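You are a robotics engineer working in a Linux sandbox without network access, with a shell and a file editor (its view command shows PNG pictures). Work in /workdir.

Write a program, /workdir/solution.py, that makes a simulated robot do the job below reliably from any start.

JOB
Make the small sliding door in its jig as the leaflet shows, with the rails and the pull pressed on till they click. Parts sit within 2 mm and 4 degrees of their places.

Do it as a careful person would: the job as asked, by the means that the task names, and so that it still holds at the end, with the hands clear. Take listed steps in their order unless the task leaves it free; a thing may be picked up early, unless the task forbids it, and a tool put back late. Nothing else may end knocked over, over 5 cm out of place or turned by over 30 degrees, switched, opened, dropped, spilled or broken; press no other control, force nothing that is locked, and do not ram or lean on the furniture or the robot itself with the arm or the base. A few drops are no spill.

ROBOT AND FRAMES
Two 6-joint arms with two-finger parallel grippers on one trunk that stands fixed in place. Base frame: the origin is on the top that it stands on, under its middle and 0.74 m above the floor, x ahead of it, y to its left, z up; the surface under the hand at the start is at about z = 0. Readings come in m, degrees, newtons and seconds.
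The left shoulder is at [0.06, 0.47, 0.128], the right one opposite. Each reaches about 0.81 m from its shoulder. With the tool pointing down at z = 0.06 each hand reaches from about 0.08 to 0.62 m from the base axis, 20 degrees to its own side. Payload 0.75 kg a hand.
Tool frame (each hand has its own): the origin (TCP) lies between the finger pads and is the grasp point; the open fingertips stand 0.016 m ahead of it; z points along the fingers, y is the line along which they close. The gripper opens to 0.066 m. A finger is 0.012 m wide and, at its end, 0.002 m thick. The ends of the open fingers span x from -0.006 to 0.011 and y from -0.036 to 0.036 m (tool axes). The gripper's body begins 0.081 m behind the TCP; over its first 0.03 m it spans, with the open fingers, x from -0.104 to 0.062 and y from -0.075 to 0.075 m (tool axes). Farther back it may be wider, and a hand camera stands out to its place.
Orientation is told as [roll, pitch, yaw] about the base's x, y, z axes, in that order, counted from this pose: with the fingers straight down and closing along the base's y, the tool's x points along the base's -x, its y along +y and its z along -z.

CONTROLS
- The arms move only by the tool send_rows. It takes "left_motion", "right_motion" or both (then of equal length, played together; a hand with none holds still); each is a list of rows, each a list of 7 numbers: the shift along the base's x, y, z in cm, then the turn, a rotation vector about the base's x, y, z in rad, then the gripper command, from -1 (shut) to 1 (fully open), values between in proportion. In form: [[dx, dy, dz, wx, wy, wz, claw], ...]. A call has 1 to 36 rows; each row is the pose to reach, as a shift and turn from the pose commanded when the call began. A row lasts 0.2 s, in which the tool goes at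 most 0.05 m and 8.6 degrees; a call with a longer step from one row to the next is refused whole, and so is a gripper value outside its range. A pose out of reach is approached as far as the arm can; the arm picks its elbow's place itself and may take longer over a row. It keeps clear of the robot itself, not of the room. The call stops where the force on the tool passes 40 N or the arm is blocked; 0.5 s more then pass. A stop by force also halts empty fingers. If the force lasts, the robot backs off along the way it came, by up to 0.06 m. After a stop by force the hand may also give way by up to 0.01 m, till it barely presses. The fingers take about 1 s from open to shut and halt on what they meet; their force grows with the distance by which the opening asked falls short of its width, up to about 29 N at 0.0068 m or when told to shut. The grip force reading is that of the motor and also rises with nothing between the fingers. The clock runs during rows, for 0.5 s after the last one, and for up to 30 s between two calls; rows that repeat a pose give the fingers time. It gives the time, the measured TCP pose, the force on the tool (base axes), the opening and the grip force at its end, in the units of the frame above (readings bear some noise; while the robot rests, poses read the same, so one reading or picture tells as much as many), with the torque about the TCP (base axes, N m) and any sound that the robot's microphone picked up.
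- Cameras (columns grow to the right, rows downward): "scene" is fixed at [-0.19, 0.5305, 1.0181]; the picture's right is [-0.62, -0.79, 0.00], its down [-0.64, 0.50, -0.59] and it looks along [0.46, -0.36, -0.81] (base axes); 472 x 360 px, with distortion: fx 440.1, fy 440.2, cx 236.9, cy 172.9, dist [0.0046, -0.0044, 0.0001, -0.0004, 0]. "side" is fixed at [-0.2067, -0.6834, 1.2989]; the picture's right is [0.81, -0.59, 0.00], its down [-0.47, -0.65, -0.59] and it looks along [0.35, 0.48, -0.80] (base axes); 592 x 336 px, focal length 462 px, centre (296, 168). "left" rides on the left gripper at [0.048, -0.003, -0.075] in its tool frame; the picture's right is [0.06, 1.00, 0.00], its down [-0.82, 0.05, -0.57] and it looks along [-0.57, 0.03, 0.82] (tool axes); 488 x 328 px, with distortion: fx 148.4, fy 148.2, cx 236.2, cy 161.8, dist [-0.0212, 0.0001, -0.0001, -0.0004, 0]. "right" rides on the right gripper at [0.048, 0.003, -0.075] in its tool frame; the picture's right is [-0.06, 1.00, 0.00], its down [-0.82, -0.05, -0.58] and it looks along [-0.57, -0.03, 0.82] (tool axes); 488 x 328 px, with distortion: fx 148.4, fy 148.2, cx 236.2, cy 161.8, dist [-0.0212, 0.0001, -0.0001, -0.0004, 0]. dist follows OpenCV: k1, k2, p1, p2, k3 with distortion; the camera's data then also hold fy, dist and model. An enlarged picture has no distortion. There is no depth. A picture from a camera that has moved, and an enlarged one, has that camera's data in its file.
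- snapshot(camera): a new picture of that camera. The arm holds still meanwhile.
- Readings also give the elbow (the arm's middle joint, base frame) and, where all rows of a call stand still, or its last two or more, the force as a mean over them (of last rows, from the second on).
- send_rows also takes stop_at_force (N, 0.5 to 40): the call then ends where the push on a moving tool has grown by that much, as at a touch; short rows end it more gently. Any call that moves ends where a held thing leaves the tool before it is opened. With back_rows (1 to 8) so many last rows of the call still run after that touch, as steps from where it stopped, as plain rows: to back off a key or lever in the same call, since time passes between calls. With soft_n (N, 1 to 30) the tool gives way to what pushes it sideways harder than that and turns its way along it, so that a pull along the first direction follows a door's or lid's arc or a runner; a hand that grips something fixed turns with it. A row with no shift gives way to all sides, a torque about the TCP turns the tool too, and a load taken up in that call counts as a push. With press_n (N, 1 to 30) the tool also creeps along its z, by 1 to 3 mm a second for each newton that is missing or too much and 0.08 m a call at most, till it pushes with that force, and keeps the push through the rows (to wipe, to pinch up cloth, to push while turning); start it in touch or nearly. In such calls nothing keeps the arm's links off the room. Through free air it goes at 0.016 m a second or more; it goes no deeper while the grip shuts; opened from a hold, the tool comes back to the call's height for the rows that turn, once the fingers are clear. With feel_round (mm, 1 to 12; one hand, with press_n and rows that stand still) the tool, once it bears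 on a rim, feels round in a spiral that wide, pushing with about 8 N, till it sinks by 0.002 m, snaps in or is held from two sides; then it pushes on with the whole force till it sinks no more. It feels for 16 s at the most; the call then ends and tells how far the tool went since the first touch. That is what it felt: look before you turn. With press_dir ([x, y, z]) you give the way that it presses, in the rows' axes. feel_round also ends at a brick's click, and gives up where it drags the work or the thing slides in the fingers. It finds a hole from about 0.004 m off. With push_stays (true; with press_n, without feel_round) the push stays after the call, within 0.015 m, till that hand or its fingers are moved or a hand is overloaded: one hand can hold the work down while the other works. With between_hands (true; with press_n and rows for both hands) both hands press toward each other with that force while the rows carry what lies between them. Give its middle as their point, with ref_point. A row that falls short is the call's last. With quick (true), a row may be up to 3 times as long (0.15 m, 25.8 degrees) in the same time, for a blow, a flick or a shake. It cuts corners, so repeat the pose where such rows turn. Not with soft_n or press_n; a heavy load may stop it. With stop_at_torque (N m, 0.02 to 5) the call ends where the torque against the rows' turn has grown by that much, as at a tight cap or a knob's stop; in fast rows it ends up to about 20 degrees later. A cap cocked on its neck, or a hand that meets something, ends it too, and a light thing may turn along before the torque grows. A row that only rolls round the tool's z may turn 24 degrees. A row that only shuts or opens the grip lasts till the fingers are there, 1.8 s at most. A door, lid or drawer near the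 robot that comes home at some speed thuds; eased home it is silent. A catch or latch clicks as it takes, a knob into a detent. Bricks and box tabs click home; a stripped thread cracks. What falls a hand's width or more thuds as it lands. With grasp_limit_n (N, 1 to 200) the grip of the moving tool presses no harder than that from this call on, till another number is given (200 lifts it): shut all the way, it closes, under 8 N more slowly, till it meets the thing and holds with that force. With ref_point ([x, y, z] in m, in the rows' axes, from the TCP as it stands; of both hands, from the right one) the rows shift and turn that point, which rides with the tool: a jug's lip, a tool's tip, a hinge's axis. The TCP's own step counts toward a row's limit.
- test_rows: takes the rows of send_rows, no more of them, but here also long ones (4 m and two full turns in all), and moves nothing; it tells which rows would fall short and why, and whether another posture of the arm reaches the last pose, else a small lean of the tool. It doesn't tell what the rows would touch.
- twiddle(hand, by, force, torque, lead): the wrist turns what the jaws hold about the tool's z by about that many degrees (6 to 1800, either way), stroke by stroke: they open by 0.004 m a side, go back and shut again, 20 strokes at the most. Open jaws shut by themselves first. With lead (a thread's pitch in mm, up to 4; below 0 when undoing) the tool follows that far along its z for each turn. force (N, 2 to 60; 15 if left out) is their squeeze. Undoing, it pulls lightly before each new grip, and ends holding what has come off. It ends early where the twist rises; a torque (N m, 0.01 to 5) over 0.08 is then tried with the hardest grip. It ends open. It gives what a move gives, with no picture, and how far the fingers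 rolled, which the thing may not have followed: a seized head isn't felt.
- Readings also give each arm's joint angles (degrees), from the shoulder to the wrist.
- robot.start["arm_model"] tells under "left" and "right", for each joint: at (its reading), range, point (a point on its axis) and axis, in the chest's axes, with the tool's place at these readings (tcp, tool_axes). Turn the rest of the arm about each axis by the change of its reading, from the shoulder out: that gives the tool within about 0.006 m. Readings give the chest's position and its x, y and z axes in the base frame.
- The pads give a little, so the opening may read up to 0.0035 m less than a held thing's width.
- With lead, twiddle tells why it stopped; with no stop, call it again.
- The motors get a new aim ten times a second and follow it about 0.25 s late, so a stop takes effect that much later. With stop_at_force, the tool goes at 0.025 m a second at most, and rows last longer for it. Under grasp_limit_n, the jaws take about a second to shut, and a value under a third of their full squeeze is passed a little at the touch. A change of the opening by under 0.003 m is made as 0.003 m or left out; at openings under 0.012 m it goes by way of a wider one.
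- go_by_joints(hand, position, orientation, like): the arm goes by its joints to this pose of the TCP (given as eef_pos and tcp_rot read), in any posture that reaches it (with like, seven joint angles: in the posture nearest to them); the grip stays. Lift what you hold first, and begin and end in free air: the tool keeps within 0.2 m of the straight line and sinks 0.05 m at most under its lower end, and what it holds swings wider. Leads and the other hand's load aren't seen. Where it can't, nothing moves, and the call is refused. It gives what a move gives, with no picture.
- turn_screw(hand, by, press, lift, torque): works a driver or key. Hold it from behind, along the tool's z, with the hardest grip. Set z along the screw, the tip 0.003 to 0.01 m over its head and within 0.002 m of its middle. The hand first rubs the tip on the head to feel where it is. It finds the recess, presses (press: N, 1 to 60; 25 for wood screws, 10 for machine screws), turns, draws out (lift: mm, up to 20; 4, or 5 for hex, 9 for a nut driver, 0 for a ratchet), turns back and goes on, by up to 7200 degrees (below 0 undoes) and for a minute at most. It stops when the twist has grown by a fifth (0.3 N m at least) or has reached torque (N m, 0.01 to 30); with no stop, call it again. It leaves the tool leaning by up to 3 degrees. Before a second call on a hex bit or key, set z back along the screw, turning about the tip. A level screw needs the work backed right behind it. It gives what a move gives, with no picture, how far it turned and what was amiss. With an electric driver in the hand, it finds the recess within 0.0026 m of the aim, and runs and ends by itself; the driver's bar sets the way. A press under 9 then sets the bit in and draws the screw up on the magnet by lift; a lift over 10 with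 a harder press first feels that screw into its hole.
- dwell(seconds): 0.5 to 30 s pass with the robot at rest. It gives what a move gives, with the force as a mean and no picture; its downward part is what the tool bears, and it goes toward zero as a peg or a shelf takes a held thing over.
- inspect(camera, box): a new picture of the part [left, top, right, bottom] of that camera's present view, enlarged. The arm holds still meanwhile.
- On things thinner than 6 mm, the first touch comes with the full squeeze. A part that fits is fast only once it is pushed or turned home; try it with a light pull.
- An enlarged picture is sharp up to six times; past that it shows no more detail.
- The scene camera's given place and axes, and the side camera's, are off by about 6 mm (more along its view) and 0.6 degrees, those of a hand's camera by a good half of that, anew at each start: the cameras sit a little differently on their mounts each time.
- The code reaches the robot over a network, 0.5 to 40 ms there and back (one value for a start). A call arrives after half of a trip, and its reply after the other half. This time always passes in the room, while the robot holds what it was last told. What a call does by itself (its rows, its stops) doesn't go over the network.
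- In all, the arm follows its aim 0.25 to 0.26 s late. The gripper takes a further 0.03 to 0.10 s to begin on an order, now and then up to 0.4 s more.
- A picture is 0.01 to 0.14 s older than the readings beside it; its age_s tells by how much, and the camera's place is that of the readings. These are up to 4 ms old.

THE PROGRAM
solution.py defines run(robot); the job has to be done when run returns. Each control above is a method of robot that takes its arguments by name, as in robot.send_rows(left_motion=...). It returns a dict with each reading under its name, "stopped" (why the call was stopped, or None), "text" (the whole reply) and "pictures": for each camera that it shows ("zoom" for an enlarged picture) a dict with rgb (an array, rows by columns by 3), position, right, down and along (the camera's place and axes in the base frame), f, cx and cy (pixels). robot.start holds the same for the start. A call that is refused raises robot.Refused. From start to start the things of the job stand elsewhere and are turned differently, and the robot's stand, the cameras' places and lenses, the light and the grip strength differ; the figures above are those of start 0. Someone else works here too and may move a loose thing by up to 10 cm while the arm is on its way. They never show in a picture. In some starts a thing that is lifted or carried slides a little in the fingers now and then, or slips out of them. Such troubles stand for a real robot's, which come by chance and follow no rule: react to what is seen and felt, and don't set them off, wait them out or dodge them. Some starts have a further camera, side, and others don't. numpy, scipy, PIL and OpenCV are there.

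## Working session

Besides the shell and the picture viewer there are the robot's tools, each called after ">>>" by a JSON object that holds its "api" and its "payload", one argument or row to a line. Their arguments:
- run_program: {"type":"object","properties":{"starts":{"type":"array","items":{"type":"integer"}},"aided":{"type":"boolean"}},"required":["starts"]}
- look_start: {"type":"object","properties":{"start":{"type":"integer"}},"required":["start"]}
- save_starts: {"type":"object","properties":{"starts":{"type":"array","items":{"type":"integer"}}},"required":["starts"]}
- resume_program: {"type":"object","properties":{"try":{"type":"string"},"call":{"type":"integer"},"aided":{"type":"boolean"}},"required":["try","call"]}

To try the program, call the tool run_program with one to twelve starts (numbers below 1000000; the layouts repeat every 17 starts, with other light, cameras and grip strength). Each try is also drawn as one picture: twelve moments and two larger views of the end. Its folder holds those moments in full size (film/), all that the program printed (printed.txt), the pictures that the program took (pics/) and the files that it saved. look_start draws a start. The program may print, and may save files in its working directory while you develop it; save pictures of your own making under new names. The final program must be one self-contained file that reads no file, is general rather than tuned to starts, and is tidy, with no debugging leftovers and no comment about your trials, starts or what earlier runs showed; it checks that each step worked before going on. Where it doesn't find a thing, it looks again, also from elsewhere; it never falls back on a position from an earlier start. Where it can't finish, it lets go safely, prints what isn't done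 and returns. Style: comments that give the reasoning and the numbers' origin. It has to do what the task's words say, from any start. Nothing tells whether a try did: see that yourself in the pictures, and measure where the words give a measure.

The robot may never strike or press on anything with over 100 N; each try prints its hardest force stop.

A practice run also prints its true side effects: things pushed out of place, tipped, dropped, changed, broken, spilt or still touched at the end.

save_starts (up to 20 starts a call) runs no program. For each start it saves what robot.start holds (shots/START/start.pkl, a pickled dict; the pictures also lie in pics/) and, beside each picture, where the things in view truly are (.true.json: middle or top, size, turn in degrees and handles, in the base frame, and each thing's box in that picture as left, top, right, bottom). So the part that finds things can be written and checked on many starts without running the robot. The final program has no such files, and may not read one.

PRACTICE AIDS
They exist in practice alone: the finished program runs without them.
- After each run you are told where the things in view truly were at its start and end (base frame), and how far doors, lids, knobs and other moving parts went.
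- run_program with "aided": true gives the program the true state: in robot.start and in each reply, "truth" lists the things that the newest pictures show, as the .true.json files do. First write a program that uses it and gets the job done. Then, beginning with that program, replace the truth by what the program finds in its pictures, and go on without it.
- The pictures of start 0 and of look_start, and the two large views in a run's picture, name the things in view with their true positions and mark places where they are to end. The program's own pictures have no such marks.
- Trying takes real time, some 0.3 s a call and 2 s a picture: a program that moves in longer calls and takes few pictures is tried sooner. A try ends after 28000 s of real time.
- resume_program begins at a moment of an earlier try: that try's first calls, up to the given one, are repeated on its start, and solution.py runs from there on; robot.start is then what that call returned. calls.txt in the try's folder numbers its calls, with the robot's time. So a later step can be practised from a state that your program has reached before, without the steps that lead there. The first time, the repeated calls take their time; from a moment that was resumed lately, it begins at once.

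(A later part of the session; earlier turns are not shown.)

```bash
cd /workdir; sed -n 961,1400p solution.py
```

```text
        turn = sum(sign * (self.chain.bearing(T) + self.chain.roll(T)) for sign, T in ((1, end), (-1, start)))
        shift, tilt = np.split(gap(shifted(end, 0, (0, 0, -turn)), start), 2)
        count = int(max(np.linalg.norm(shift) / step, (abs(turn) + np.linalg.norm(tilt)) / turn_step)) + 1
        shares = np.r_[np.arange(0.5, count) / count, 1]
        return [shifted(shifted(start, s * shift, s * tilt), 0, (0, 0, s * turn)) for s in shares]

    def allows(self, goal, room):
        """Whether the robot would let the tool come down to this goal, with that much room all round the last 4 cm."""
        aims = [self.aim] + [self.aim_for(T) for T in self.route(goal)]
        path = [T for start, end in zip(aims, aims[1:]) for T in self.way(start, end, 1.0, 60 * DEG)]
        around = [shifted(goal, shift) for shift in itertools.product((-room, room), (-room, room), (0.04, 0))]
        reply = self.call("test_rows", **self.rows(path + [self.aim_for(T) for T in around]))
        last_short = re.search(r"short: row (?:\d+, )*(\d+)", reply["text"])
        return not last_short or int(last_short[1]) <= len(path)

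    def move(self, goal, step=0.03):
        """Goes straight to a goal in free air and comes to rest."""
        end = self.aim_for(goal)
        for _ in range(4):  # a call takes 36 rows at most
            path = self.way(self.aim, end, step, 7 * DEG)
            if not self.send(path[:24] + path[:24][-1:]):
                raise Trouble(f"the {self.side} arm was stopped on its way")
            if len(path) <= 24:
                break
        # The aim is only reckoned, so it is drawn toward the reading; that keeps errors from adding up.
        self.aim = shifted(self.aim, *np.split(0.25 * gap(self.now.read, self.aim), 2))

    def aloft(self, tool):
        """The pose, raised till fingertips and load are at travelling height even if they droop by 2 degrees."""
        points = np.r_[[TIP], carry(self.load.held, corners(self.load.kind))] if self.load else TIP[None]
        lowest = np.min(carry(tool, points)[:, 2] - 2 * DEG * np.linalg.norm(points, axis=1))
        return raised(tool, max(0, TRAVEL_Z - lowest))

    def rise(self):
        """Goes up to travelling height; a load within 4 cm of something is drawn away from it, lest it rub."""
        def room(tool):
            return min(0.04, self.obstacles.distance(carry(tool @ self.load.held, corners(self.load.kind))).min())

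        goal = self.aloft(self.tool)
        if goal[2, 3] > self.tool[2, 3] + 0.02:
            goals = [shifted(goal, (x, y, 0)) for x, y in itertools.product((0, -0.015, 0.015), repeat=2)]
            self.move(max(goals, key=room) if self.load else goal, step=0.015)

    def risk(self, route):
        """Grows steeply as the hand or its load comes within 5 cm of something along a route, a little with length."""
        balls = HAND_BALLS
        if self.load:
            outline = np.concatenate([corners(self.load.kind) * (share, 1, 1) for share in (1 / 3, 1)])
            balls = np.r_[balls, np.c_[carry(self.load.held, outline), np.zeros(8)]]
        tools = [T for start, end in zip(route, route[1:]) for T in self.way(start, end, 0.03, 10 * DEG)]
        return np.sum((np.maximum(0.05 - self.obstacles.room(tools, balls), 0) / 0.02) ** 4) + 0.03 * len(tools)

    def route(self, goal):
        """The stops on the way to over the goal; it leads through the free middle of the table if that is safer."""
        start, end = self.aloft(self.tool), self.reachable(self.aloft(goal))
        routes = [[start, end]]
        if self.risk(routes[0]) > 1:
            for x, y in itertools.product((0.22, 0.29, 0.36), (0.05, 0.15, 0.25, 0.35, 0.45)):
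                via = np.array([x, y * self.chain.sign, max(start[2, 3], end[2, 3])])
                unturned, turned = (shifted(T, via - T[:3, 3]) for T in (start, end))
                routes += [[start, *middle, end] for middle in ([unturned], [turned], [unturned, turned])]
        return min(routes, key=self.risk)[1:]

    def travel(self, goal):
        """Up, across and down to the goal."""
        self.rise()
        for stop in self.route(goal):
            self.move(stop)
        if goal[2, 3] < stop[2, 3]:
            self.move(goal, step=0.01)

    def park(self):
        if not self.parked:
            self.travel(hand_pose((0.30, self.chain.shoulder[1], 0.25), 0))
            self.parked = True

    def nudge(self, step, point=np.eye(4), rows=1):
        """Shifts and turns the aim about a frame that rides with the tool."""
        step = np.asarray(step, float)
        return self.send([shifted(self.aim @ point, *np.split(step * (i + 1) / rows, 2)) @ inv(point)
                          for i in range(rows)])

    def steer(self, goal, point=np.eye(4), within=2 * MM):
        """Eases a frame that rides with the tool down to its goal; tells whether it got there without a touch.

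        The joints stick until the aim is some millimetres ahead, so each step adds a share of what is missing.
        """
        limit = np.repeat([3 * MM, DEG], 3)
        for steps in range(50):
            miss = gap(goal, self.tool @ point)
            aside = np.linalg.norm(miss * (1, 1, 0, 0.1, 0.1, 0.1))
            if aside < within * max(1, steps / 15) and miss[2] > -0.6 * MM:
                return True
            step = np.clip(miss * (0.7, 0.7, 0.5, 0.4, 0.4, 0.6), -limit, limit)
            if self.now.push > TOUCH or not self.nudge(step, point):
                break
        return False

    def over(self, goal, height):
        """The pose from which the shoulder alone swings a frame down by this height to its goal."""
        arm = goal[:3, 3] - self.chain.shoulder
        turn = np.cross(arm, (0, 0, height)) / np.sum(arm[:2] ** 2)
        return shifted(goal, np.cross(turn, arm), turn)

    def bend(self, turns):
        return self.send([self.chain.swing(self.now.angles, turns) @ self.aim])

    def align(self, goal, point, lever, within):
        """Turns the wrist's joints till the shoulder alone would land the frame on its goal."""
        lag = gap(self.now.read, self.aim)[:2]
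        for steps in range(30):
            J = self.chain.jacobian(self.now.angles + self.belief.mean[self.side, "joints"])[:, [1, 3, 4, 5]]
            J[:3] += np.cross(J[3:].T, self.tool[:3, :3] @ point[:3, 3]).T
            turns = np.linalg.solve(J[[0, 1, 2, 5]], gap(goal, self.tool @ point)[[0, 1, 2, 5]])[1:]
            moves = J[:, 1:].T * turns[:, None] * (1, 1, 0, 0, 0, lever)
            if np.linalg.norm(moves.sum(0)) < within * (1 + steps / 15):
                break
            if np.linalg.norm(gap(self.now.read, self.aim)[:2] - lag) > 0.01:
                raise Trouble(f"the {self.side} hand is caught on something")
            turns *= np.linalg.norm(moves, axis=1) > within / 2
            self.bend(np.r_[0, 0, 0, np.clip(0.7 * turns, -0.5 * DEG, 0.5 * DEG)])

    def sink(self, height, point, force=TOUCH):
        """Lowers a frame by the shoulder alone to a height, or till it pushes with that force or something clicks."""
        for _ in range(60):
            left = (self.tool @ point)[2, 3] - height
            if left < 0.5 * MM or self.clicked or self.now.push > force or np.linalg.norm(self.now.force) > FIRM:
                return
            if not self.dip(np.clip(left, MM, 2 * MM)):
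                return

    def feel(self, reach_mm, needless):
        """Feels round, pushing lightly, till what is under the tool drops into its place."""
        if not needless():
            self.ease()  # a part that only jams drops in as soon as the push is off
        if not needless():
            self.send([self.aim] * 3, press_n=12, feel_round=reach_mm, press_dir=[0, 0, -1])
            # A search that finds nothing leaves the commanded pose centimetres off, and only the force tells where.
            self.ease()
            self.aim = self.now.read

    def ease(self):
        """Takes the push and the sideways strain off; else the hand would jump on letting go, and take things along."""
        last = np.zeros(2)
        for _ in range(30):
            aside = self.now.force[:2]
            # A push from the shoulder slants by up to 30 degrees anyway, and a force that has turned round is friction.
            if np.linalg.norm(aside) > max(4.5, 0.6 * self.now.push) and aside @ last >= 0:
                last = aside
                self.nudge([*aside / 4 * MM, 0, 0, 0, 0])  # a bent arm is at most 4 N per mm stiff
            elif self.now.push > TOUCH / 2:
                self.dip(-2 * MM)
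            else:
                return

    def back_off(self):
        """Leaves the work the way the hand came down on it."""
        self.ease()
        self.dip(-0.015)
        self.rise()

    def drag(self, shift):
        """Draws the tool along what it touches, pushing with 5 to 10 N, unless something stops it."""
        start, length = self.tool[:3, 3], np.linalg.norm(shift)
        for _ in range(5 + int(length / (1.5 * MM))):
            if (self.tool[:3, 3] - start) @ shift > length ** 2 or np.linalg.norm(self.now.force[:2]) > IN_GRIP:
                return
            lift = np.clip(self.now.push - 7.5, -3, 3) * 0.5 * MM
            if not self.nudge([*shift[:2] / length * 1.5 * MM, lift, 0, 0, 0]):
                return

    def dip(self, depth):
        return self.bend(np.eye(6)[1] * depth / -self.now.levers[1])

    def picture(self, box=None):
        if box is None:
            picture = Picture(self.call("snapshot", camera=self.side)["pictures"][self.side])
        else:
            picture = Picture(self.call("inspect", camera=self.side, box=box)["pictures"]["zoom"])
        blank_fingers(picture, inv(self.tool) @ self.camera, self.now.opening)
        return picture

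    def pictures(self):
        """The band behind and before the fingers at twice the size, and the whole view."""
        return [self.picture(box) for box in ([114, 0, 358, 164], [114, 150, 358, 314], None)]

    def find_fingers(self):
        """Learns how the camera sits on the hand."""
        def seen(mean):
            return inv(self.now.camera(mean)) @ self.now.tool(mean)

        picture = self.picture([110, 100, 370, 275])
        picture.blind[:] = 0
        fit = Fit([picture], lambda eye: (finger_edges(self.now.opening), {}), *self.belief.predict(seen, self.names))
        if fit.share() > 0.6:
            self.belief.update(seen, self.names, fit)


# ---------------------------------------------------------------- the job

# The leaflet's steps, each with the places of its parts in the door's frame.
STEPS = [(BLUE_STRIP, [flat(0, 0.0282, RECESS_Z)]),
         (RED_STRIP, [flat(0, -0.0282, RECESS_Z)]),
         (LONG_RAIL, [flat(0, y, CORE[2]) for y in (-0.0618, 0.0618)]),
         (SHORT_RAIL, [flat(x, 0, CORE[2], np.pi / 2) for x in (-0.140, 0.140)]),
         (PULL, [flat(HOLE_X, 0, CORE[2] - PULL.boss)])]
# Fingertips (x, y, z), heading and lean of the left hand for pictures that together cover its half of the table.
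OVERVIEWS = [(0.25, 0.08, 0.30, 0, 0), (0.24, 0.08, 0.22, 0, 18), (0.30, 0.15, 0.28, -90, 0),
             (0.32, 0.50, 0.30, -90, 0), (0.24, 0.30, 0.27, 0, 18), (0.30, 0.30, 0.30, 0, -20)]
MEETING = np.array([0.27, 0, 0.22])  # where the hands pass a rail: between mast and leaflet, well over the table
HOVER = 0.04  # height of the last look; lower down, the part's own shadow merges with its outline
ASKEW = spread([2, 2, 3], [3, 1.5, 1])  # how a part may lie that was let go in its place
HOPELESS = 60  # the cost of a plan that is some 5 cm out of reach or would strike something
TRIES = 12  # for each part

Plan = namedtuple("Plan", "cost arm grip goal direct")
# Where a fit finds too small a share of the edges, this block of the belief may have moved unforeseen, by this spread.
Surprise = namedtuple("Surprise", "below block cov")


class Part:
    """The part that is being worked on. Its pose is kept in the base frame or, while it is held, in the tool's."""

    def __init__(self, belief, kind, T, cov):
        self.belief, self.kind, self.upturned, self.oriented = belief, kind, False, False
        self.rest(T, cov)

    def rest(self, T, cov, holder=None):
        self.anchor, self.holder = T, holder
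        self.belief.renew("part", self.about_grip(cov))

    def orient(self, notch_end):
        """The first look tells which end of a strip is which; the later ones have to agree."""
        if notch_end < 0 and not self.oriented:
            self.anchor = self.anchor @ flat(0, 0, 0, np.pi)
            self.belief.scale("part", np.array([-1, -1, 1, -1, -1, 1]))
        elif notch_end <= 0:
            raise NotThere(f"the notch of the {self.kind.name} isn't where it was expected")
        self.oriented = True

    def about_grip(self, cov):
        """A held part turns about the fingertips, a lying one about its middle."""
        lever = adjoint(pose(carry(inv(self.anchor), TIP))) if self.holder else np.eye(6)
        return lever @ cov @ lever.T

    def where(self, mean):
        T = self.anchor @ from_vec(mean["part"])
        return self.holder.now.tool(mean) @ T if self.holder else T

    @property
    def pose(self):
        return self.where(self.belief.mean)

    @property
    def held(self):
        return self.anchor @ from_vec(self.belief.mean["part"])


def lying_flat(mm, degrees):
    """The spread of a part on a level surface. That gives its height far better than any picture does."""
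    return spread([mm, mm, 0.2], [0.15, 0.15, degrees])


class Job:
    def __init__(self, robot):
        self.belief, self.obstacles = Belief(), Obstacles()
        self.arms = [Arm(robot, side, self.belief, self.obstacles) for side in ("right", "left")]
        self.anchor = None  # the jig's pose as first found
        self.table = None  # the map of the table, for as long as it can be trusted
        self.fitted = []  # (kind, place) of the parts that are on the door
        self.origin, self.place = None, None  # where the present part was picked up, and where it is to go
        self.blocked = []  # where something was in the fingertips' way
        self.upset = set()  # the kinds of which a part may have fallen
        self.setbacks = Counter()
        self.variety = np.random.default_rng(0)

    def jig_at(self, mean):
        return self.anchor @ from_vec(mean["jig"])

    def door_at(self, mean):
        return self.jig_at(mean) @ from_vec(mean["core"])

    @property
    def door(self):
        return self.door_at(self.belief.mean)

    def off(self, part, goal):
        return to_vec(inv(self.door @ goal) @ part.pose)

    def on_door(self, kind, T):
        spine = carry(inv(self.door) @ T, line((-kind.size[0], 0, 0), (kind.size[0], 0, 0)))
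        return np.all(np.abs(spine[:, :2]) < JIG[:2], 1).any()

    def use(self, arm):
        for other in self.arms:
            if other is not arm:
                other.park()

    # ---- seeing

    def fit(self, arm, pictures, where, model):
        """Fits the edges of a body whose pose, for a mean of the belief, is where(mean)."""
        expected, cov = self.belief.predict(*self.from_camera(arm, where))
        return Fit(pictures, model, expected, 2 * cov)  # doubled, since the belief leaves out small errors

    def from_camera(self, arm, where):
        """A body's pose in an arm's camera as a function of the belief's mean, and the blocks that it depends on."""
        names = arm.names + [name for name in ("jig", "core", "part") if name in self.belief.mean]
        return lambda mean: inv(arm.now.camera(mean)) @ where(mean), names

    def see(self, arm, pictures, where, model, share, surprise=None):
        """Takes a fit into the belief, if it finds at least that share of the edges."""
        fit, before = self.fit(arm, pictures, where, model), self.belief.cov.copy()
        if surprise and fit.share() < surprise.below:
            self.belief.loosen(surprise.block, surprise.cov)
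            other = self.fit(arm, pictures, where, model)
            if other.share() > max(share, fit.share() + 0.1):
                fit = other
            else:
                self.belief.cov = before
        if fit.share() < share:
            return None
        self.belief.update(*self.from_camera(arm, where), fit)
        return fit

    def see_door(self, arm, pictures, part=None):
        """Fits the door with its jig, lest their edges be mixed up; the jig alone then shows the core's shift."""
        def model(eye):
            jig = inv(from_vec(self.belief.mean["core"]))
            edges = core_edges() + [edge.moved(jig, "jig", 0.8 * MM) for edge in jig_edges(eye)]
            for number, (kind, place) in enumerate(self.fitted):
                for edge in kind.edges(carry(inv(place), eye)):
                    edge = edge.moved(place, str(number), LOOSE if isinstance(kind, Strip) else 0.2 * MM)
                    if isinstance(kind, Strip) or stands_out(edge, eye):
                        edges.append(edge)
            return edges, boxes

        boxes = {str(number): bulk(kind.size, place, MM) for number, (kind, place) in enumerate(self.fitted)}
        if part:
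            boxes["part"] = bulk(part.kind.size, inv(self.door) @ part.pose, 1.5 * MM)
        # Only a fit that fails outright is put down to the arm: a poor one would just be bent onto the wrong edges.
        fit = self.see(arm, pictures, self.door_at, model, 0.45, Surprise(0.45, (arm.side, "play"), spread(3, 1)))
        boxes["core"] = bulk(CORE, np.eye(4), 0)
        if fit:
            self.see(arm, pictures, self.jig_at, lambda eye: (jig_edges(eye), boxes), 0.6)
        return fit

    def rails(self, door):
        """The boxes round the fitted rails, for the door at that pose."""
        return [bulk(kind.size, door @ place, MM) for kind, place in self.fitted if isinstance(kind, Rail)]

    def without_rails(self, arm, pictures):
        """A rail doesn't show against the fitted ones, and their edges would pass for its own."""
        bodies = [hull(*box) for box in self.rails(inv(arm.camera) @ self.door)]
        return [picture.without(bodies) for picture in pictures]

    def see_part(self, arm, pictures, part, surprise=lying_flat(8, 3)):
        def model(eye):
            edges = part.kind.edges(eye)
            if isinstance(part.kind, Rail) and not part.holder:
                edges = [edge.moved(np.eye(4), edge.name, SHADE) for edge in edges]
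            return edges, dict(enumerate(self.rails(inv(part.pose) @ self.door)))

        if isinstance(part.kind, Rail):
            pictures = self.without_rails(arm, pictures)
        share, ends = (0.4, 0.2) if part.kind is RED_STRIP else (0.5, 0.35)  # white blossoms break up its outline
        fit = self.see(arm, pictures, part.where, model, share, Surprise(0.88, "part", part.about_grip(surprise)))
        # The long sides would fit just as well if the part had been moved along its length.
        return fit if fit and (np.sum(fit.names == "end") < 4 or fit.share("end") > ends) else None

    def find_door(self, arm, picture):
        """Finds the jig in one overview; the pull's hole tells which end is which."""
        for _, T in TableMap([(picture, arm.camera)]).jigs()[:2]:
            fits = [Fit([picture], lambda eye: (jig_edges(eye) + core_edges(), {}),
                        inv(arm.camera) @ T @ flat(0, 0, 0, turn), spread([6, 6, 12], 3)) for turn in (0, np.pi)]
            fit = max(fits, key=lambda fit: fit.share("hole"))
            if fit.share() > 0.45 and fit.hit.sum() > 50 and fit.share("hole") > 0.5:
                T = arm.camera @ fit.T
                self.anchor = flat(*T[:2, 3], 0, yaw_of(T))
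                self.belief.renew("jig", spread([50, 50, 0], [0, 0, 10]))
                self.belief.renew("core", spread([1, 1, 0], [0, 0, 0.4]))
                self.belief.update(lambda mean: inv(arm.now.camera(mean)) @ self.jig_at(mean), arm.names + ["jig"], fit)
                return

    def survey(self):
        """Maps the table with both hands' cameras. Seeing the jig from all these postures calibrates the arms."""
        views, first = [], self.anchor is None
        for arm in self.arms:
            self.use(arm)
            for number, overview in enumerate(OVERVIEWS):
                # Later surveys look from a little elsewhere, so that gloss and the hand's shadow fall differently.
                change = self.variety.uniform(-1, 1, 5) * (0.02, 0.03, 0, 15, 0)
                x, y, z, heading, lean = overview if first else overview + change
                arm.travel(hand_pose((x, y * arm.chain.sign, z), heading * DEG * arm.chain.sign, lean * DEG))
                if first and number in (0, 4):
                    arm.find_fingers()
                picture = arm.picture()
                if self.anchor is None:
                    self.find_door(arm, picture)
                else:
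                    self.see_door(arm, [picture])
                views.append((picture, arm.now))
        if self.anchor is None:
            raise Trouble("the jig wasn't found")
        self.table = TableMap([(picture, posture.camera(self.belief.mean)) for picture, posture in views])
        self.obstacles.leaflets = self.table.leaflet() or self.obstacles.leaflets
        # A part in its place covers most of it with its colour; shadows and neighbours cover a fifth at most.
        self.fitted = [(kind, T) for kind, T in self.fitted if self.table.likeness(kind, self.door @ T) > 0.3]

    def look(self, arm, part, heading, aside):
        """Looks at a lying part from above the end that is behind the hand, or from as near there as the arm gets."""
        options = []
        for back, up, share in itertools.product((0, -0.04, -0.08, 0.04), (0, 0.04), (1, 0.5)):
            tip = (-max(0.01, part.kind.size[0] - 0.06) - back, aside * share, 0.085 + up)
            tool = flat(*part.pose[:3, 3], heading) @ hand_pose(tip, 0)
            cost = (abs(back) + up) / 0.05 - share + self.strain(arm, arm.reachable(tool), FULL_STRETCH)
            options.append((cost, tool))
        self.use(arm)
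        arm.travel(min(options, key=lambda option: option[0])[1])
        pictures = arm.pictures()
        if self.on_door(part.kind, part.pose):
            self.see_door(arm, pictures, part)
        return pictures

    def look_twice(self, arm, part, heading):
        """Looks from either side, which also tells how high and how level the part lies."""
        pictures = self.look(arm, part, heading, -0.055)
        camera = inv(self.door) @ arm.camera
        later = self.look(arm, part, heading, 0.055)
        for picture in pictures:
            picture.since = inv(self.door @ camera) @ arm.camera
        return pictures + later

    def view(self, arm, part, heading, fallen=False):
        """Measures a lying part; one that may have fallen can lie aslant or upside down, and a rail on its edge."""
        kind = part.kind
        aside = self.variety.uniform(-0.04, 0.04) if self.failures else 0  # the hand's shadow may have hidden an edge
        pictures = self.look_twice(arm, part, heading) if fallen else self.look(arm, part, heading, aside)
        expected = inv(arm.camera) @ part.pose
        standing = fallen and isinstance(kind, Rail) and kind.fit_on_edge(self.without_rails(arm, pictures), expected)
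```

```bash
cd /workdir; sed -n 1401,1860p solution.py
```

```text
        if standing:
            self.draw_aside(arm, carry(arm.camera @ standing.T, (0, 0, 2 * kind.size[1])), heading)
            raise Trouble(f"the {kind.name} stood on its edge")
        if fallen and isinstance(kind, Pull):
            part.upturned = kind.lies_upturned(pictures, expected)
            part.kind = UPTURNED_PULL if part.upturned else PULL
        fit = self.see_part(arm, pictures, part, spread(8, [*kind.tilt, 3]) if fallen else lying_flat(8, 3))
        if not fit:
            raise NotThere(f"the {kind.name} isn't where it was expected")
        if fallen and isinstance(kind, Rail):
            part.upturned = kind.lies_upturned(pictures, fit.T)
        if isinstance(kind, Strip):
            part.orient(kind.notch_end(pictures, fit.T))

    def locate(self, kind, places):
        """The next part of this kind, confirmed and measured from close by."""
        found = self.table.parts(kind, [(other, self.door @ place) for other, place in self.fitted], self.obstacles)
        found = [raised(T, CORE[2] if self.on_door(kind, T) else kind.rest_z) for _, T in found]
        # Of the likeliest ones, one that lies loose on the door goes first, since it is in the way.
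        found[:len(places)] = sorted(found[:len(places)],
                                     key=lambda T: (not self.on_door(kind, T), self.plans(kind, T, places)[0].cost))
        for T in found:
            plan = self.plans(kind, T, places)[0]
            if plan.cost > HOPELESS:
                continue
            part = Part(self.belief, kind, T, lying_flat(9, 4))
            may_have_fallen = self.on_door(kind, T) or kind in self.upset
            try:
                self.view(plan.arm, part, heading_of(T @ plan.grip), may_have_fallen)
            except NotThere:
                continue
            self.table.taken.append((kind, T))
            return part
        raise Trouble(f"no {kind.name} was found within reach")

    def sight(self, arm, part, door=True):
        """Measures how a part sits in the fingers, and where the door is under it."""
        pictures = arm.pictures()
        self.belief.loosen("part", part.about_grip(spread([0.3, 0.05, 1], [0.2, 1, 0.05])))
        # Between the pads a part can only slide and pivot in their plane.
        if not self.see_part(arm, pictures, part, spread([4, 0.3, 4], [1, 5, 0.3])):
            raise Trouble(f"the {part.kind.name} isn't in the fingers as it should be")
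        if door and not self.see_door(arm, pictures, part):
            raise Trouble("the door can't be made out")

    # ---- planning

    def strain(self, arm, tool, stretch):
        """A cost that sets in beyond this stretch, beyond 140 degrees of roll, or within 25 mm of an obstacle."""
        over = [(arm.chain.stretch(tool) - stretch) / 0.02, (abs(arm.chain.roll(tool)) - 140 * DEG) / (20 * DEG),
                (0.025 - self.obstacles.room([tool], HAND_BALLS)[0]) / 0.02]
        return 3 * np.sum(np.maximum(over, 0) ** 3)

    def finger_room(self, kind, T, grip):
        """The opening for a grip: narrowed, till 4 mm a side are left, if a finger would land on the jig or a rail."""
        rails = [(other.size, place) for other, place in self.fitted if isinstance(other, Rail)]
        blocks = [(size[:2] + POCKET_GAP, inv(self.door @ place) @ T @ grip)
                  for size, place in (rails if self.on_door(kind, T) else [(JIG, np.eye(4))])]
        opening = kind.opening
        while opening > 2 * kind.size[1] + 9 * MM:
            backs = TIP + np.array([(-1, -1, 0), (-1, 1, 0), (1, -1, 0), (1, 1, 0)]) * (0.008, opening / 2 + 0.008, 0)
            if not any(np.all(np.abs(carry(tool, backs)[:, :2]) < half, 1).any() for half, tool in blocks):
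                break
            opening -= 2 * MM
        return opening

    def destination(self, kind, T, arm, grip, places):
        """The best goal for a part taken from pose T with this grip.

        Where this arm or this grip won't do for its place, it is laid on the middle of the door, within reach of both.
        """
        tip, lean = carry(grip, TIP), np.arccos(min(1, -grip[2, 2]))
        # Pressing needs an upright hand, fingertips that don't stand out below and have room beside the other rails,
        # and the near end in the camera's view.
        able = isinstance(kind, Strip) or (lean < 10 * DEG and tip[2] > kind.tip_z - 5 * MM
                                           and (kind is PULL or kind.size[0] - abs(tip[0]) > 0.02)
                                           and kind.size[0] - tip @ grip[:3, 0] < 0.061)
        goals = [(place, True) for place in places if able]
        if not isinstance(kind, Strip):
            midway = np.clip(inv(self.door)[0, 3], -0.06, 0.045) * (kind is not LONG_RAIL)
            goals.append((flat(midway, 0, CORE[2]), False))
        plans = []
        for (place, direct), turn in itertools.product(goals, np.arange(0, 2 * np.pi, kind.period or np.pi / 4)):
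            goal = place @ flat(0, 0, 0, turn)
            tool = self.door @ goal @ grip
            swing = abs(arm.chain.roll(tool) - arm.chain.roll(T @ grip)) + abs(arm.chain.roll(tool))
            cost = self.strain(arm, tool, 0.563) if direct else self.strain(arm, tool, 0.575) + 4
            plans.append(Plan(cost + 0.1 * swing, arm, grip, goal, direct))
        return min(plans, key=lambda plan: plan.cost)

    def plans(self, kind, T, places):
        """The ways to take a part at pose T onto the door, cheapest first. A grip is the tool in the part's frame."""
        headings = np.arange(0, 2 * np.pi, np.pi if kind.period else np.pi / 4)
        plans = []
        for arm, heading, back, lean in itertools.product(self.arms, headings, kind.grips, (0, -15, 15, -30, 30)):
            grip = flat(0, 0, 0, heading) @ hand_pose((-back, 0, kind.tip_z + 0.005 * abs(lean) * DEG), 0, lean * DEG)
            cost = self.strain(arm, T @ grip, 0.575) + abs(back - kind.grips[0]) / 0.03 + abs(lean) / 20
            cost += (kind.opening - self.finger_room(kind, T, grip)) / (2 * MM)
            tips = fingertips(T @ grip, kind.opening)
            cost += 2 * sum(np.linalg.norm(tips - spot, axis=1).min() < 0.02 for spot in self.blocked)
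            cost += self.variety.uniform(0, max(0, self.failures - 1))  # what failed twice isn't repeated
            plan = self.destination(kind, T, arm, grip, places) if cost < HOPELESS else Plan(1, arm, grip, None, False)
            plans.append(plan._replace(cost=plan.cost + cost))
        return sorted(plans, key=lambda plan: plan.cost)

    def choose(self, part, places):
        """The cheapest plan that the robot's own check allows; one that leaves no room for 5 mm of error costs more."""
        options = [(plan.cost + 4 * (not room), room, plan) for plan in self.plans(part.kind, part.pose, places)[:40]
                   for room in (5 * MM, 0) if plan.cost < HOPELESS]
        for _, room, plan in sorted(options, key=lambda option: option[0]):
            self.use(plan.arm)
            if plan.arm.allows(part.pose @ plan.grip, room):
                return plan
        raise Trouble(f"the {part.kind.name} lies out of reach")

    # ---- doing

    def pick(self, part, arm, grip):
        kind, planned, heading = part.kind, part.pose, heading_of(part.pose @ grip)
        self.view(arm, part, heading)
        arm.travel(raised(part.pose @ grip, HOVER))
        # Two looks at a resting part agree within a centimetre. One that is farther off may still be on its way.
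        if not self.see_part(arm, arm.pictures(), part) or np.linalg.norm(gap(part.pose, planned)[:2]) > 0.015:
            raise Trouble(f"the {kind.name} has moved")
        arm.grip(self.finger_room(kind, part.pose, grip))
        over = arm.steer(raised(part.pose @ grip, 0.016), within=1.5 * MM)
        if over:
            arm.steer(part.pose @ grip, within=4 * MM)
        if arm.now.push > TOUCH / 2:
            arm.ease()
        held = inv(arm.tool) @ part.pose
        along, _, up, _, pitch, _ = to_vec(grip @ held)
        if not over or kind.tip_z - up > kind.size[2] - MM:
            self.blocked.extend(fingertips(part.pose @ grip, kind.opening))
            if self.failures > 2:  # other grips found no room either, so the part has to come away from its neighbour
                self.release(arm)
                self.draw_aside(arm, carry(part.pose, (0, 0, kind.size[2])), heading)
            raise Trouble(f"the fingers can't get down beside the {kind.name}")
        arm.grip(0)
        if isinstance(kind, Rail) and arm.holds(kind.size[2]):
            top = (*carry(arm.tool, TIP)[:2], part.pose[2, 3] + 2 * kind.size[1])
            self.release(arm)
            self.draw_aside(arm, top, heading)
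            raise Trouble(f"the {kind.name} stood on its edge")
        if not arm.holds(2 * kind.size[1]):
            raise Trouble(f"the fingers missed the {kind.name}")
        # The closing fingers centre the part and square it up, so only the errors in their plane remain.
        held = inv(grip) @ pose((along, 0, up), (0, pitch, 0)) if kind.period else shifted(held, (0, -held[1, 3], 0))
        part.rest(held, spread([3 if isinstance(kind, Rail) else 1, 1, 1], [1, 1, 0.5]), arm)
        arm.load, self.origin = part, part.pose
        arm.rise()
        self.sight(arm, part, door=False)

    def draw_aside(self, arm, top, heading):
        """Shut fingertips draw a part's top sideways. A lying part slides; a rail on its edge falls over at 11 mm."""
        tool = hand_pose(top, heading)
        arm.travel(raised(tool, HOVER))
        arm.grip(0)
        if arm.steer(raised(tool, 0.006)):
            arm.sink(top[2] - 0.01, pose(TIP))
            arm.drag(tool[:3, 1] * self.variety.choice((-0.016, 0.016)))
        self.withdraw(arm)

    def turn_over(self, part):
        """Passes an upturned part to the other hand, which takes it from the opposite side.

        A hand tilts only while it faces the other one; tilting and turning at once could flip its wrist over.
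        """
        def facing(arm, distance, lean=0.0):
            return hand_pose(MEETING + (0, distance * arm.chain.sign, 0), -90 * DEG * arm.chain.sign, lean)

        giver, clear = part.holder, pose((0, 0, -0.06))
        taker = next(arm for arm in self.arms if arm is not giver)
        x, heading = carry(inv(part.held), TIP)[0], heading_of(inv(part.held))
        # The taker's fingers keep clear of the giver's: 3 cm farther along a rail, or 70 degrees round the pull.
        if isinstance(part.kind, Rail):
            kind, tip, roll = part.kind, (x - np.copysign(0.03, x), 0, -2 * MM), 0
        else:
            kind, tip, roll = PULL, (0, 0, 3 * MM), 70 * DEG * taker.chain.sign
        grip = hand_pose(tip, roll - heading)
        for arm in giver, taker:
            arm.travel(facing(arm, 0.2))
        try:
            giver.move(facing(giver, 0, -90 * DEG))
            goal = part.pose @ pose((0, 0, part.kind.size[2]), (np.pi, 0, 0)) @ grip
            taker.move(goal @ clear)
            taker.steer(goal @ clear)
            taker.steer(goal)
            taker.grip(0)
            if not taker.holds(2 * kind.size[1]):
                raise Trouble(f"the other hand missed the {kind.name}")
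            giver.load, taker.load, part.kind, part.upturned = None, part, kind, False
            part.rest(inv(grip), spread([8, 1, 8], [1, 4, 0.5]), taker)
            self.origin = self.door @ self.destination(kind, part.pose, taker, grip, []).goal
        finally:
            for arm in sorted(self.arms, key=lambda arm: arm is part.holder):
                if not arm.load:
                    arm.grip(FULL_OPENING)
                    arm.move(arm.tool @ clear, step=0.01)
                arm.move(facing(arm, 0.2 if arm.load else 0.3))
        self.use(taker)
        taker.travel(raised(self.origin, 1.5 * HOVER) @ grip)
        self.sight(taker, part)

    def lower(self, part, arm, touch):
        """Brings a held part down to a pose in the door's frame."""
        # Right over its place, a short rail would hide the door's end from the camera, and the pull its hole.
        inward = -0.025 * np.sign(touch[0, 3]) * (part.kind is SHORT_RAIL)
        tool = self.door @ shifted(touch, (inward, 0, HOVER)) @ inv(part.held)
        arm.travel(tool @ pose((-0.02 * (part.kind is PULL), 0, 0)))
        self.sight(arm, part)
        if not arm.steer(arm.over(self.door @ touch, 0.012), part.held):
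            raise Trouble(f"the {part.kind.name} can't be brought over its place")
        arm.sink(touch[2, 3] + 0.006, part.held)
        arm.align(self.door @ touch, part.held, part.kind.size[0] * bool(part.kind.period), 0.5 * MM)
        arm.sink(touch[2, 3], part.held)

    def put(self, part, plan):
        kind, arm, goal = part.kind, plan.arm, plan.goal
        if isinstance(kind, Strip):
            # The fingers find no room in the recess: the strip drops in from just above, a little toward its own wall.
            drop = kind.travel + 2 * MM - min(0, carry(inv(part.held), TIP)[2])
            above = shifted(goal, (0, -0.6 * MM * kind.notch_side, drop))
            self.lower(part, arm, above)
            arm.align(self.door @ raised(above, self.off(part, above)[2]), part.held, kind.size[0], 0.6 * MM)
        elif not plan.direct:
            self.lower(part, arm, goal)
        elif kind is PULL:
            # The fingers reach under the flange, so they only start the plug in the hole; let go, it drops the rest.
            self.lower(part, arm, raised(goal, kind.travel))
            arm.sink(CORE[2] + MM, pose(TIP))
        else:
            self.insert(part, arm, goal)
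        if plan.direct:
            part.rest(self.door @ raised(goal, kind.travel / 4), ASKEW)
        else:
            part.rest(self.door @ goal, lying_flat(3, 2))
        self.release(arm)

    def insert(self, part, arm, goal):
        """Gets a rail onto its pegs and presses it down as hard as the grip allows."""
        def astray():
            return np.linalg.norm(self.off(part, goal)[:2]) > 4.5 * MM

        def entered():
            return arm.clicked or (self.off(part, goal)[2] < PEG_HEIGHT / 2 and not astray())

        for _ in range(3):
            self.lower(part, arm, raised(goal, part.kind.travel))
            arm.sink(goal[2, 3] - 0.01, part.held, 12)
            for _ in range(2):  # a short rail may catch twice: on the long rails and on its pegs
                arm.feel(3, lambda: entered() or astray())
            on_pegs = entered()  # judged before the harder push, under which the rail may shift in the fingers
            if not astray():
                arm.sink(goal[2, 3] - 0.01, part.held, IN_GRIP)
            if on_pegs or arm.clicked:
                break
            arm.back_off()
        else:
            raise Trouble(f"the {part.kind.name} won't go down into its place")
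        for twist in (0.7, -1.4, 2.1, -2.8, 1.4):  # lets the far end find the second peg
            if not arm.clicked:
                arm.bend(np.eye(6)[5] * twist * DEG)
                arm.sink(goal[2, 3] - 0.01, part.held, IN_GRIP)

    def release(self, arm):
        arm.load = None
        arm.ease()
        arm.grip(min(FULL_OPENING, arm.now.opening + 0.014))  # no wider, with other parts close by
        arm.rise()
        arm.grip(FULL_OPENING)
        if self.anchor is not None:
            self.belief.loosen("core", spread([0.7, 0.7, 0], [0, 0, 0.2]))

    def touch(self, point, yaw):
        """Sets shut fingertips on a point of the door, with the arm that does it most easily."""
        tips, options = pose(TIP), []
        for arm, turn in itertools.product(self.arms, (0, np.pi)):
            tool = hand_pose(point, yaw + turn)
            cost = self.strain(arm, self.door @ tool, 0.54) + 0.1 * abs(arm.chain.roll(self.door @ tool))
            options.append((cost + 0.5 * arm.parked, arm, tool))
        _, arm, tool = min(options, key=lambda option: option[0])
        self.use(arm)
        arm.travel(self.door @ raised(tool, HOVER))
        if not self.see_door(arm, [arm.picture()]):
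            raise Trouble("the door can't be made out")
        arm.grip(0)
        if not arm.steer(arm.over(self.door @ tool @ tips, 0.012), tips):
            raise Trouble("the fingertips can't get over the door")
        arm.align(self.door @ tool @ tips, tips, 0, MM)
        arm.sink(RECESS_Z - 0.01, tips)
        return arm

    def withdraw(self, arm):
        arm.back_off()
        self.release(arm)

    def press(self, kind, T):
        """Presses on the middle of a part at pose T in the door's frame."""
        def deep_enough():
            # The fingertips stand in the pull's cup. If it has tipped on the hole's rim, they are some 7 mm too high.
            return kind is not PULL or carry(arm.tool, TIP)[2] < CORE[2] - kind.boss + kind.floor_z + 4 * MM

        arm = self.touch((*T[:2, 3], CORE[2] + kind.size[2]), yaw_of(T) * bool(kind.period))
        for _ in range(3):
            arm.feel(6, deep_enough)
            arm.sink(0, pose(TIP))
        arm.sink(0, pose(TIP), FIRM)
        self.withdraw(arm)

    def fasten(self, part):
        """Presses a part that sits in its place, unless it has clicked already; tells whether it has clicked."""
        if not self.clicked:
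            self.press(part.kind, inv(self.door) @ part.pose)
            self.belief.loosen("part", ASKEW)
        return self.clicked

    def settle(self, part):
        """Slides a strip with the fingertips till it lies flat in the recess, along its own wall."""
        kind, place, outward = part.kind, self.place, -part.kind.notch_side
        for _ in range(6):
            off = carry(inv(self.door @ place) @ part.pose, corners(kind)) - corners(kind)
            ends = off.reshape(2, 2, 3).mean(1)
            level = off[:, 2].max() < 2 * MM  # a corner on the recess's rim would be 4 mm high
            if level and np.abs(ends[:, :2]).max() < 1.3 * MM and min(ends[:, 1] * outward) > -0.4 * MM:
                return True
            ways = (0, 0.5 * MM * outward) - ends[:, :2]
            worse = np.abs(ways[:, 1]).argmax()
            x, way = (0.16 * worse - 0.08, ways[worse]) if np.ptp(ways[:, 1]) > 2 * MM else (0, ways.mean(0))
            arm = self.touch(carry(place, (x, 0, kind.size[2] + 0.002)), 0)
            arm.drag(self.door[:3, :2] @ way * (1 + 1.5 * MM / np.linalg.norm(way)))
            heading = heading_of(arm.tool)
            self.withdraw(arm)
            part.rest(part.pose, ASKEW)
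            self.view(arm, part, heading, fallen=True)
        return False

    def nearly_at(self, part, places):
        for place in places:
            off = inv(self.door @ place) @ part.pose
            turn = wrap(yaw_of(off), part.kind.period) if part.kind.period else 0
            if np.linalg.norm(off[:2, 3]) + abs(turn) * part.kind.size[0] < part.kind.nearly:
                return place
        return None

    def install(self, kind, places):
        """Brings one part to one of these places; a rail or the pull is there once it has clicked."""
        part = self.locate(kind, places)
        for _ in range(4):
            self.place = None if part.upturned else self.nearly_at(part, places)
            if self.place is not None and (self.settle(part) if isinstance(kind, Strip) else self.fasten(part)):
                return
            plan = self.choose(part, places)
            self.pick(part, plan.arm, plan.grip)
            if part.upturned:
                self.turn_over(part)
            plan = self.destination(kind, part.pose, part.holder, inv(part.held), places)
            self.place = plan.goal
            self.put(part, plan)
            heading = heading_of(plan.arm.tool)
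            if plan.direct and not isinstance(kind, Strip) and self.fasten(part):
                return
            self.view(plan.arm, part, heading, fallen=plan.direct)
        raise Trouble(f"the {kind.name} doesn't stay where it is put")

    @property
    def failures(self):
        """How often the present step has failed."""
        return max(self.setbacks.values(), default=0)

    @property
    def clicked(self):
        return any(arm.clicked for arm in self.arms)

    @property
    def loosened(self):
        """Whether fewer clicks still hold than there are rails and pulls on the door."""
        return sum(arm.clicks for arm in self.arms) < sum(not isinstance(kind, Strip) for kind, _ in self.fitted)

    def listen_anew(self):
        for arm in self.arms:
            arm.clicked = False

    def let_go(self, arm):
        """Lays a held part back where it was picked up, or failing that straight down, and lifts the hand clear."""
        with suppress(Trouble):
            arm.ease()
            if arm.load:
                arm.travel(raised(self.origin, 0.025) @ inv(arm.load.held))
                arm.steer(self.origin, arm.load.held, 4 * MM)
                arm.load = None
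        with suppress(Trouble):
            if arm.load:
                arm.sink(0, pose(TIP))
        with suppress(Trouble):
            if not arm.parked:
                self.release(arm)

    def missing(self):
        """The steps that are left, each with its free places."""
        steps = [(kind, [place for place in places
                         if all(np.linalg.norm((place - done)[:3, 3]) > MM for _, done in self.fitted)])
                 for kind, places in STEPS]
        if 0 < self.setbacks[RED_STRIP] <= self.setbacks[BLUE_STRIP]:
            steps[:2] = steps[1::-1]  # a fallen red strip may hide the blue one from its second check
        return [(kind, places) for kind, places in steps if places]

    def recover(self, trouble):
        """After any trouble the hands let go, and the table is mapped anew, since things may have moved."""
        print(f"Setback: {trouble}.")
        self.table = None
        for arm in self.arms:
            self.let_go(arm)

    def attempt(self, kind, places):
        """One go at the next part."""
        self.listen_anew()
        try:
            if self.table is None:
                self.survey()
            self.install(kind, places)
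        except Exception as trouble:  # whatever went wrong, the hands have to let go safely
            self.recover(trouble)
            if not self.clicked:
                self.setbacks[kind] += 1
                self.upset.add(kind)
                if kind is RED_STRIP:
                    self.fitted = []  # the blue strip lies loose as yet, so it is checked again
                return
        self.fitted.append((kind, self.place))
        self.setbacks[kind] = 0

    def check(self):
        """Looks the finished door over. A part that was heard to come off may still sit in its place, unclicked."""
        try:
            self.survey()
            for kind, place in self.fitted:
                if self.loosened and not isinstance(kind, Strip):
                    self.listen_anew()
                    self.press(kind, place)
        except Trouble as trouble:
            self.recover(trouble)


def run(robot):
    job = Job(robot)
    while job.missing() and job.failures < TRIES:
        job.attempt(*job.missing()[0])
        if not job.missing():
            job.check()
    for arm in job.arms:
        with suppress(Trouble):
            arm.park()
    left = [kind.name for kind, places in job.missing() for _ in places] + ["a part that came loose"] * job.loosened
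    print("Not done: " + ", ".join(left) + "." if left else "The door is assembled.")
```

```bash
cd /workdir; python -m pyflakes solution.py 2>&1 | head; python - <<'E'
import ast,re,collections
src=open('solution.py').read()
t=ast.parse(src)
names=[]
for n in ast.walk(t):
    if isinstance(n,(ast.FunctionDef,ast.ClassDef)): names.append(n.name)
    if isinstance(n,ast.Name) and isinstance(n.ctx,ast.Store): names.append(n.id)
    if isinstance(n,ast.Attribute) and isinstance(n.ctx,ast.Store): names.append(n.attr)
    if isinstance(n,ast.alias): names.append(n.asname or n.name)
c=collections.Counter(re.findall(r'\w+',src))
print([n for n in set(names) if c[n]<2])
E
md5sum solution.py; cp solution.py dev/old/solution_v15_final.py
```

```text
python3.13: No module named pyflakes
[]
d0da6ca58a4829497fab0e2d4889ce56  solution.py
```

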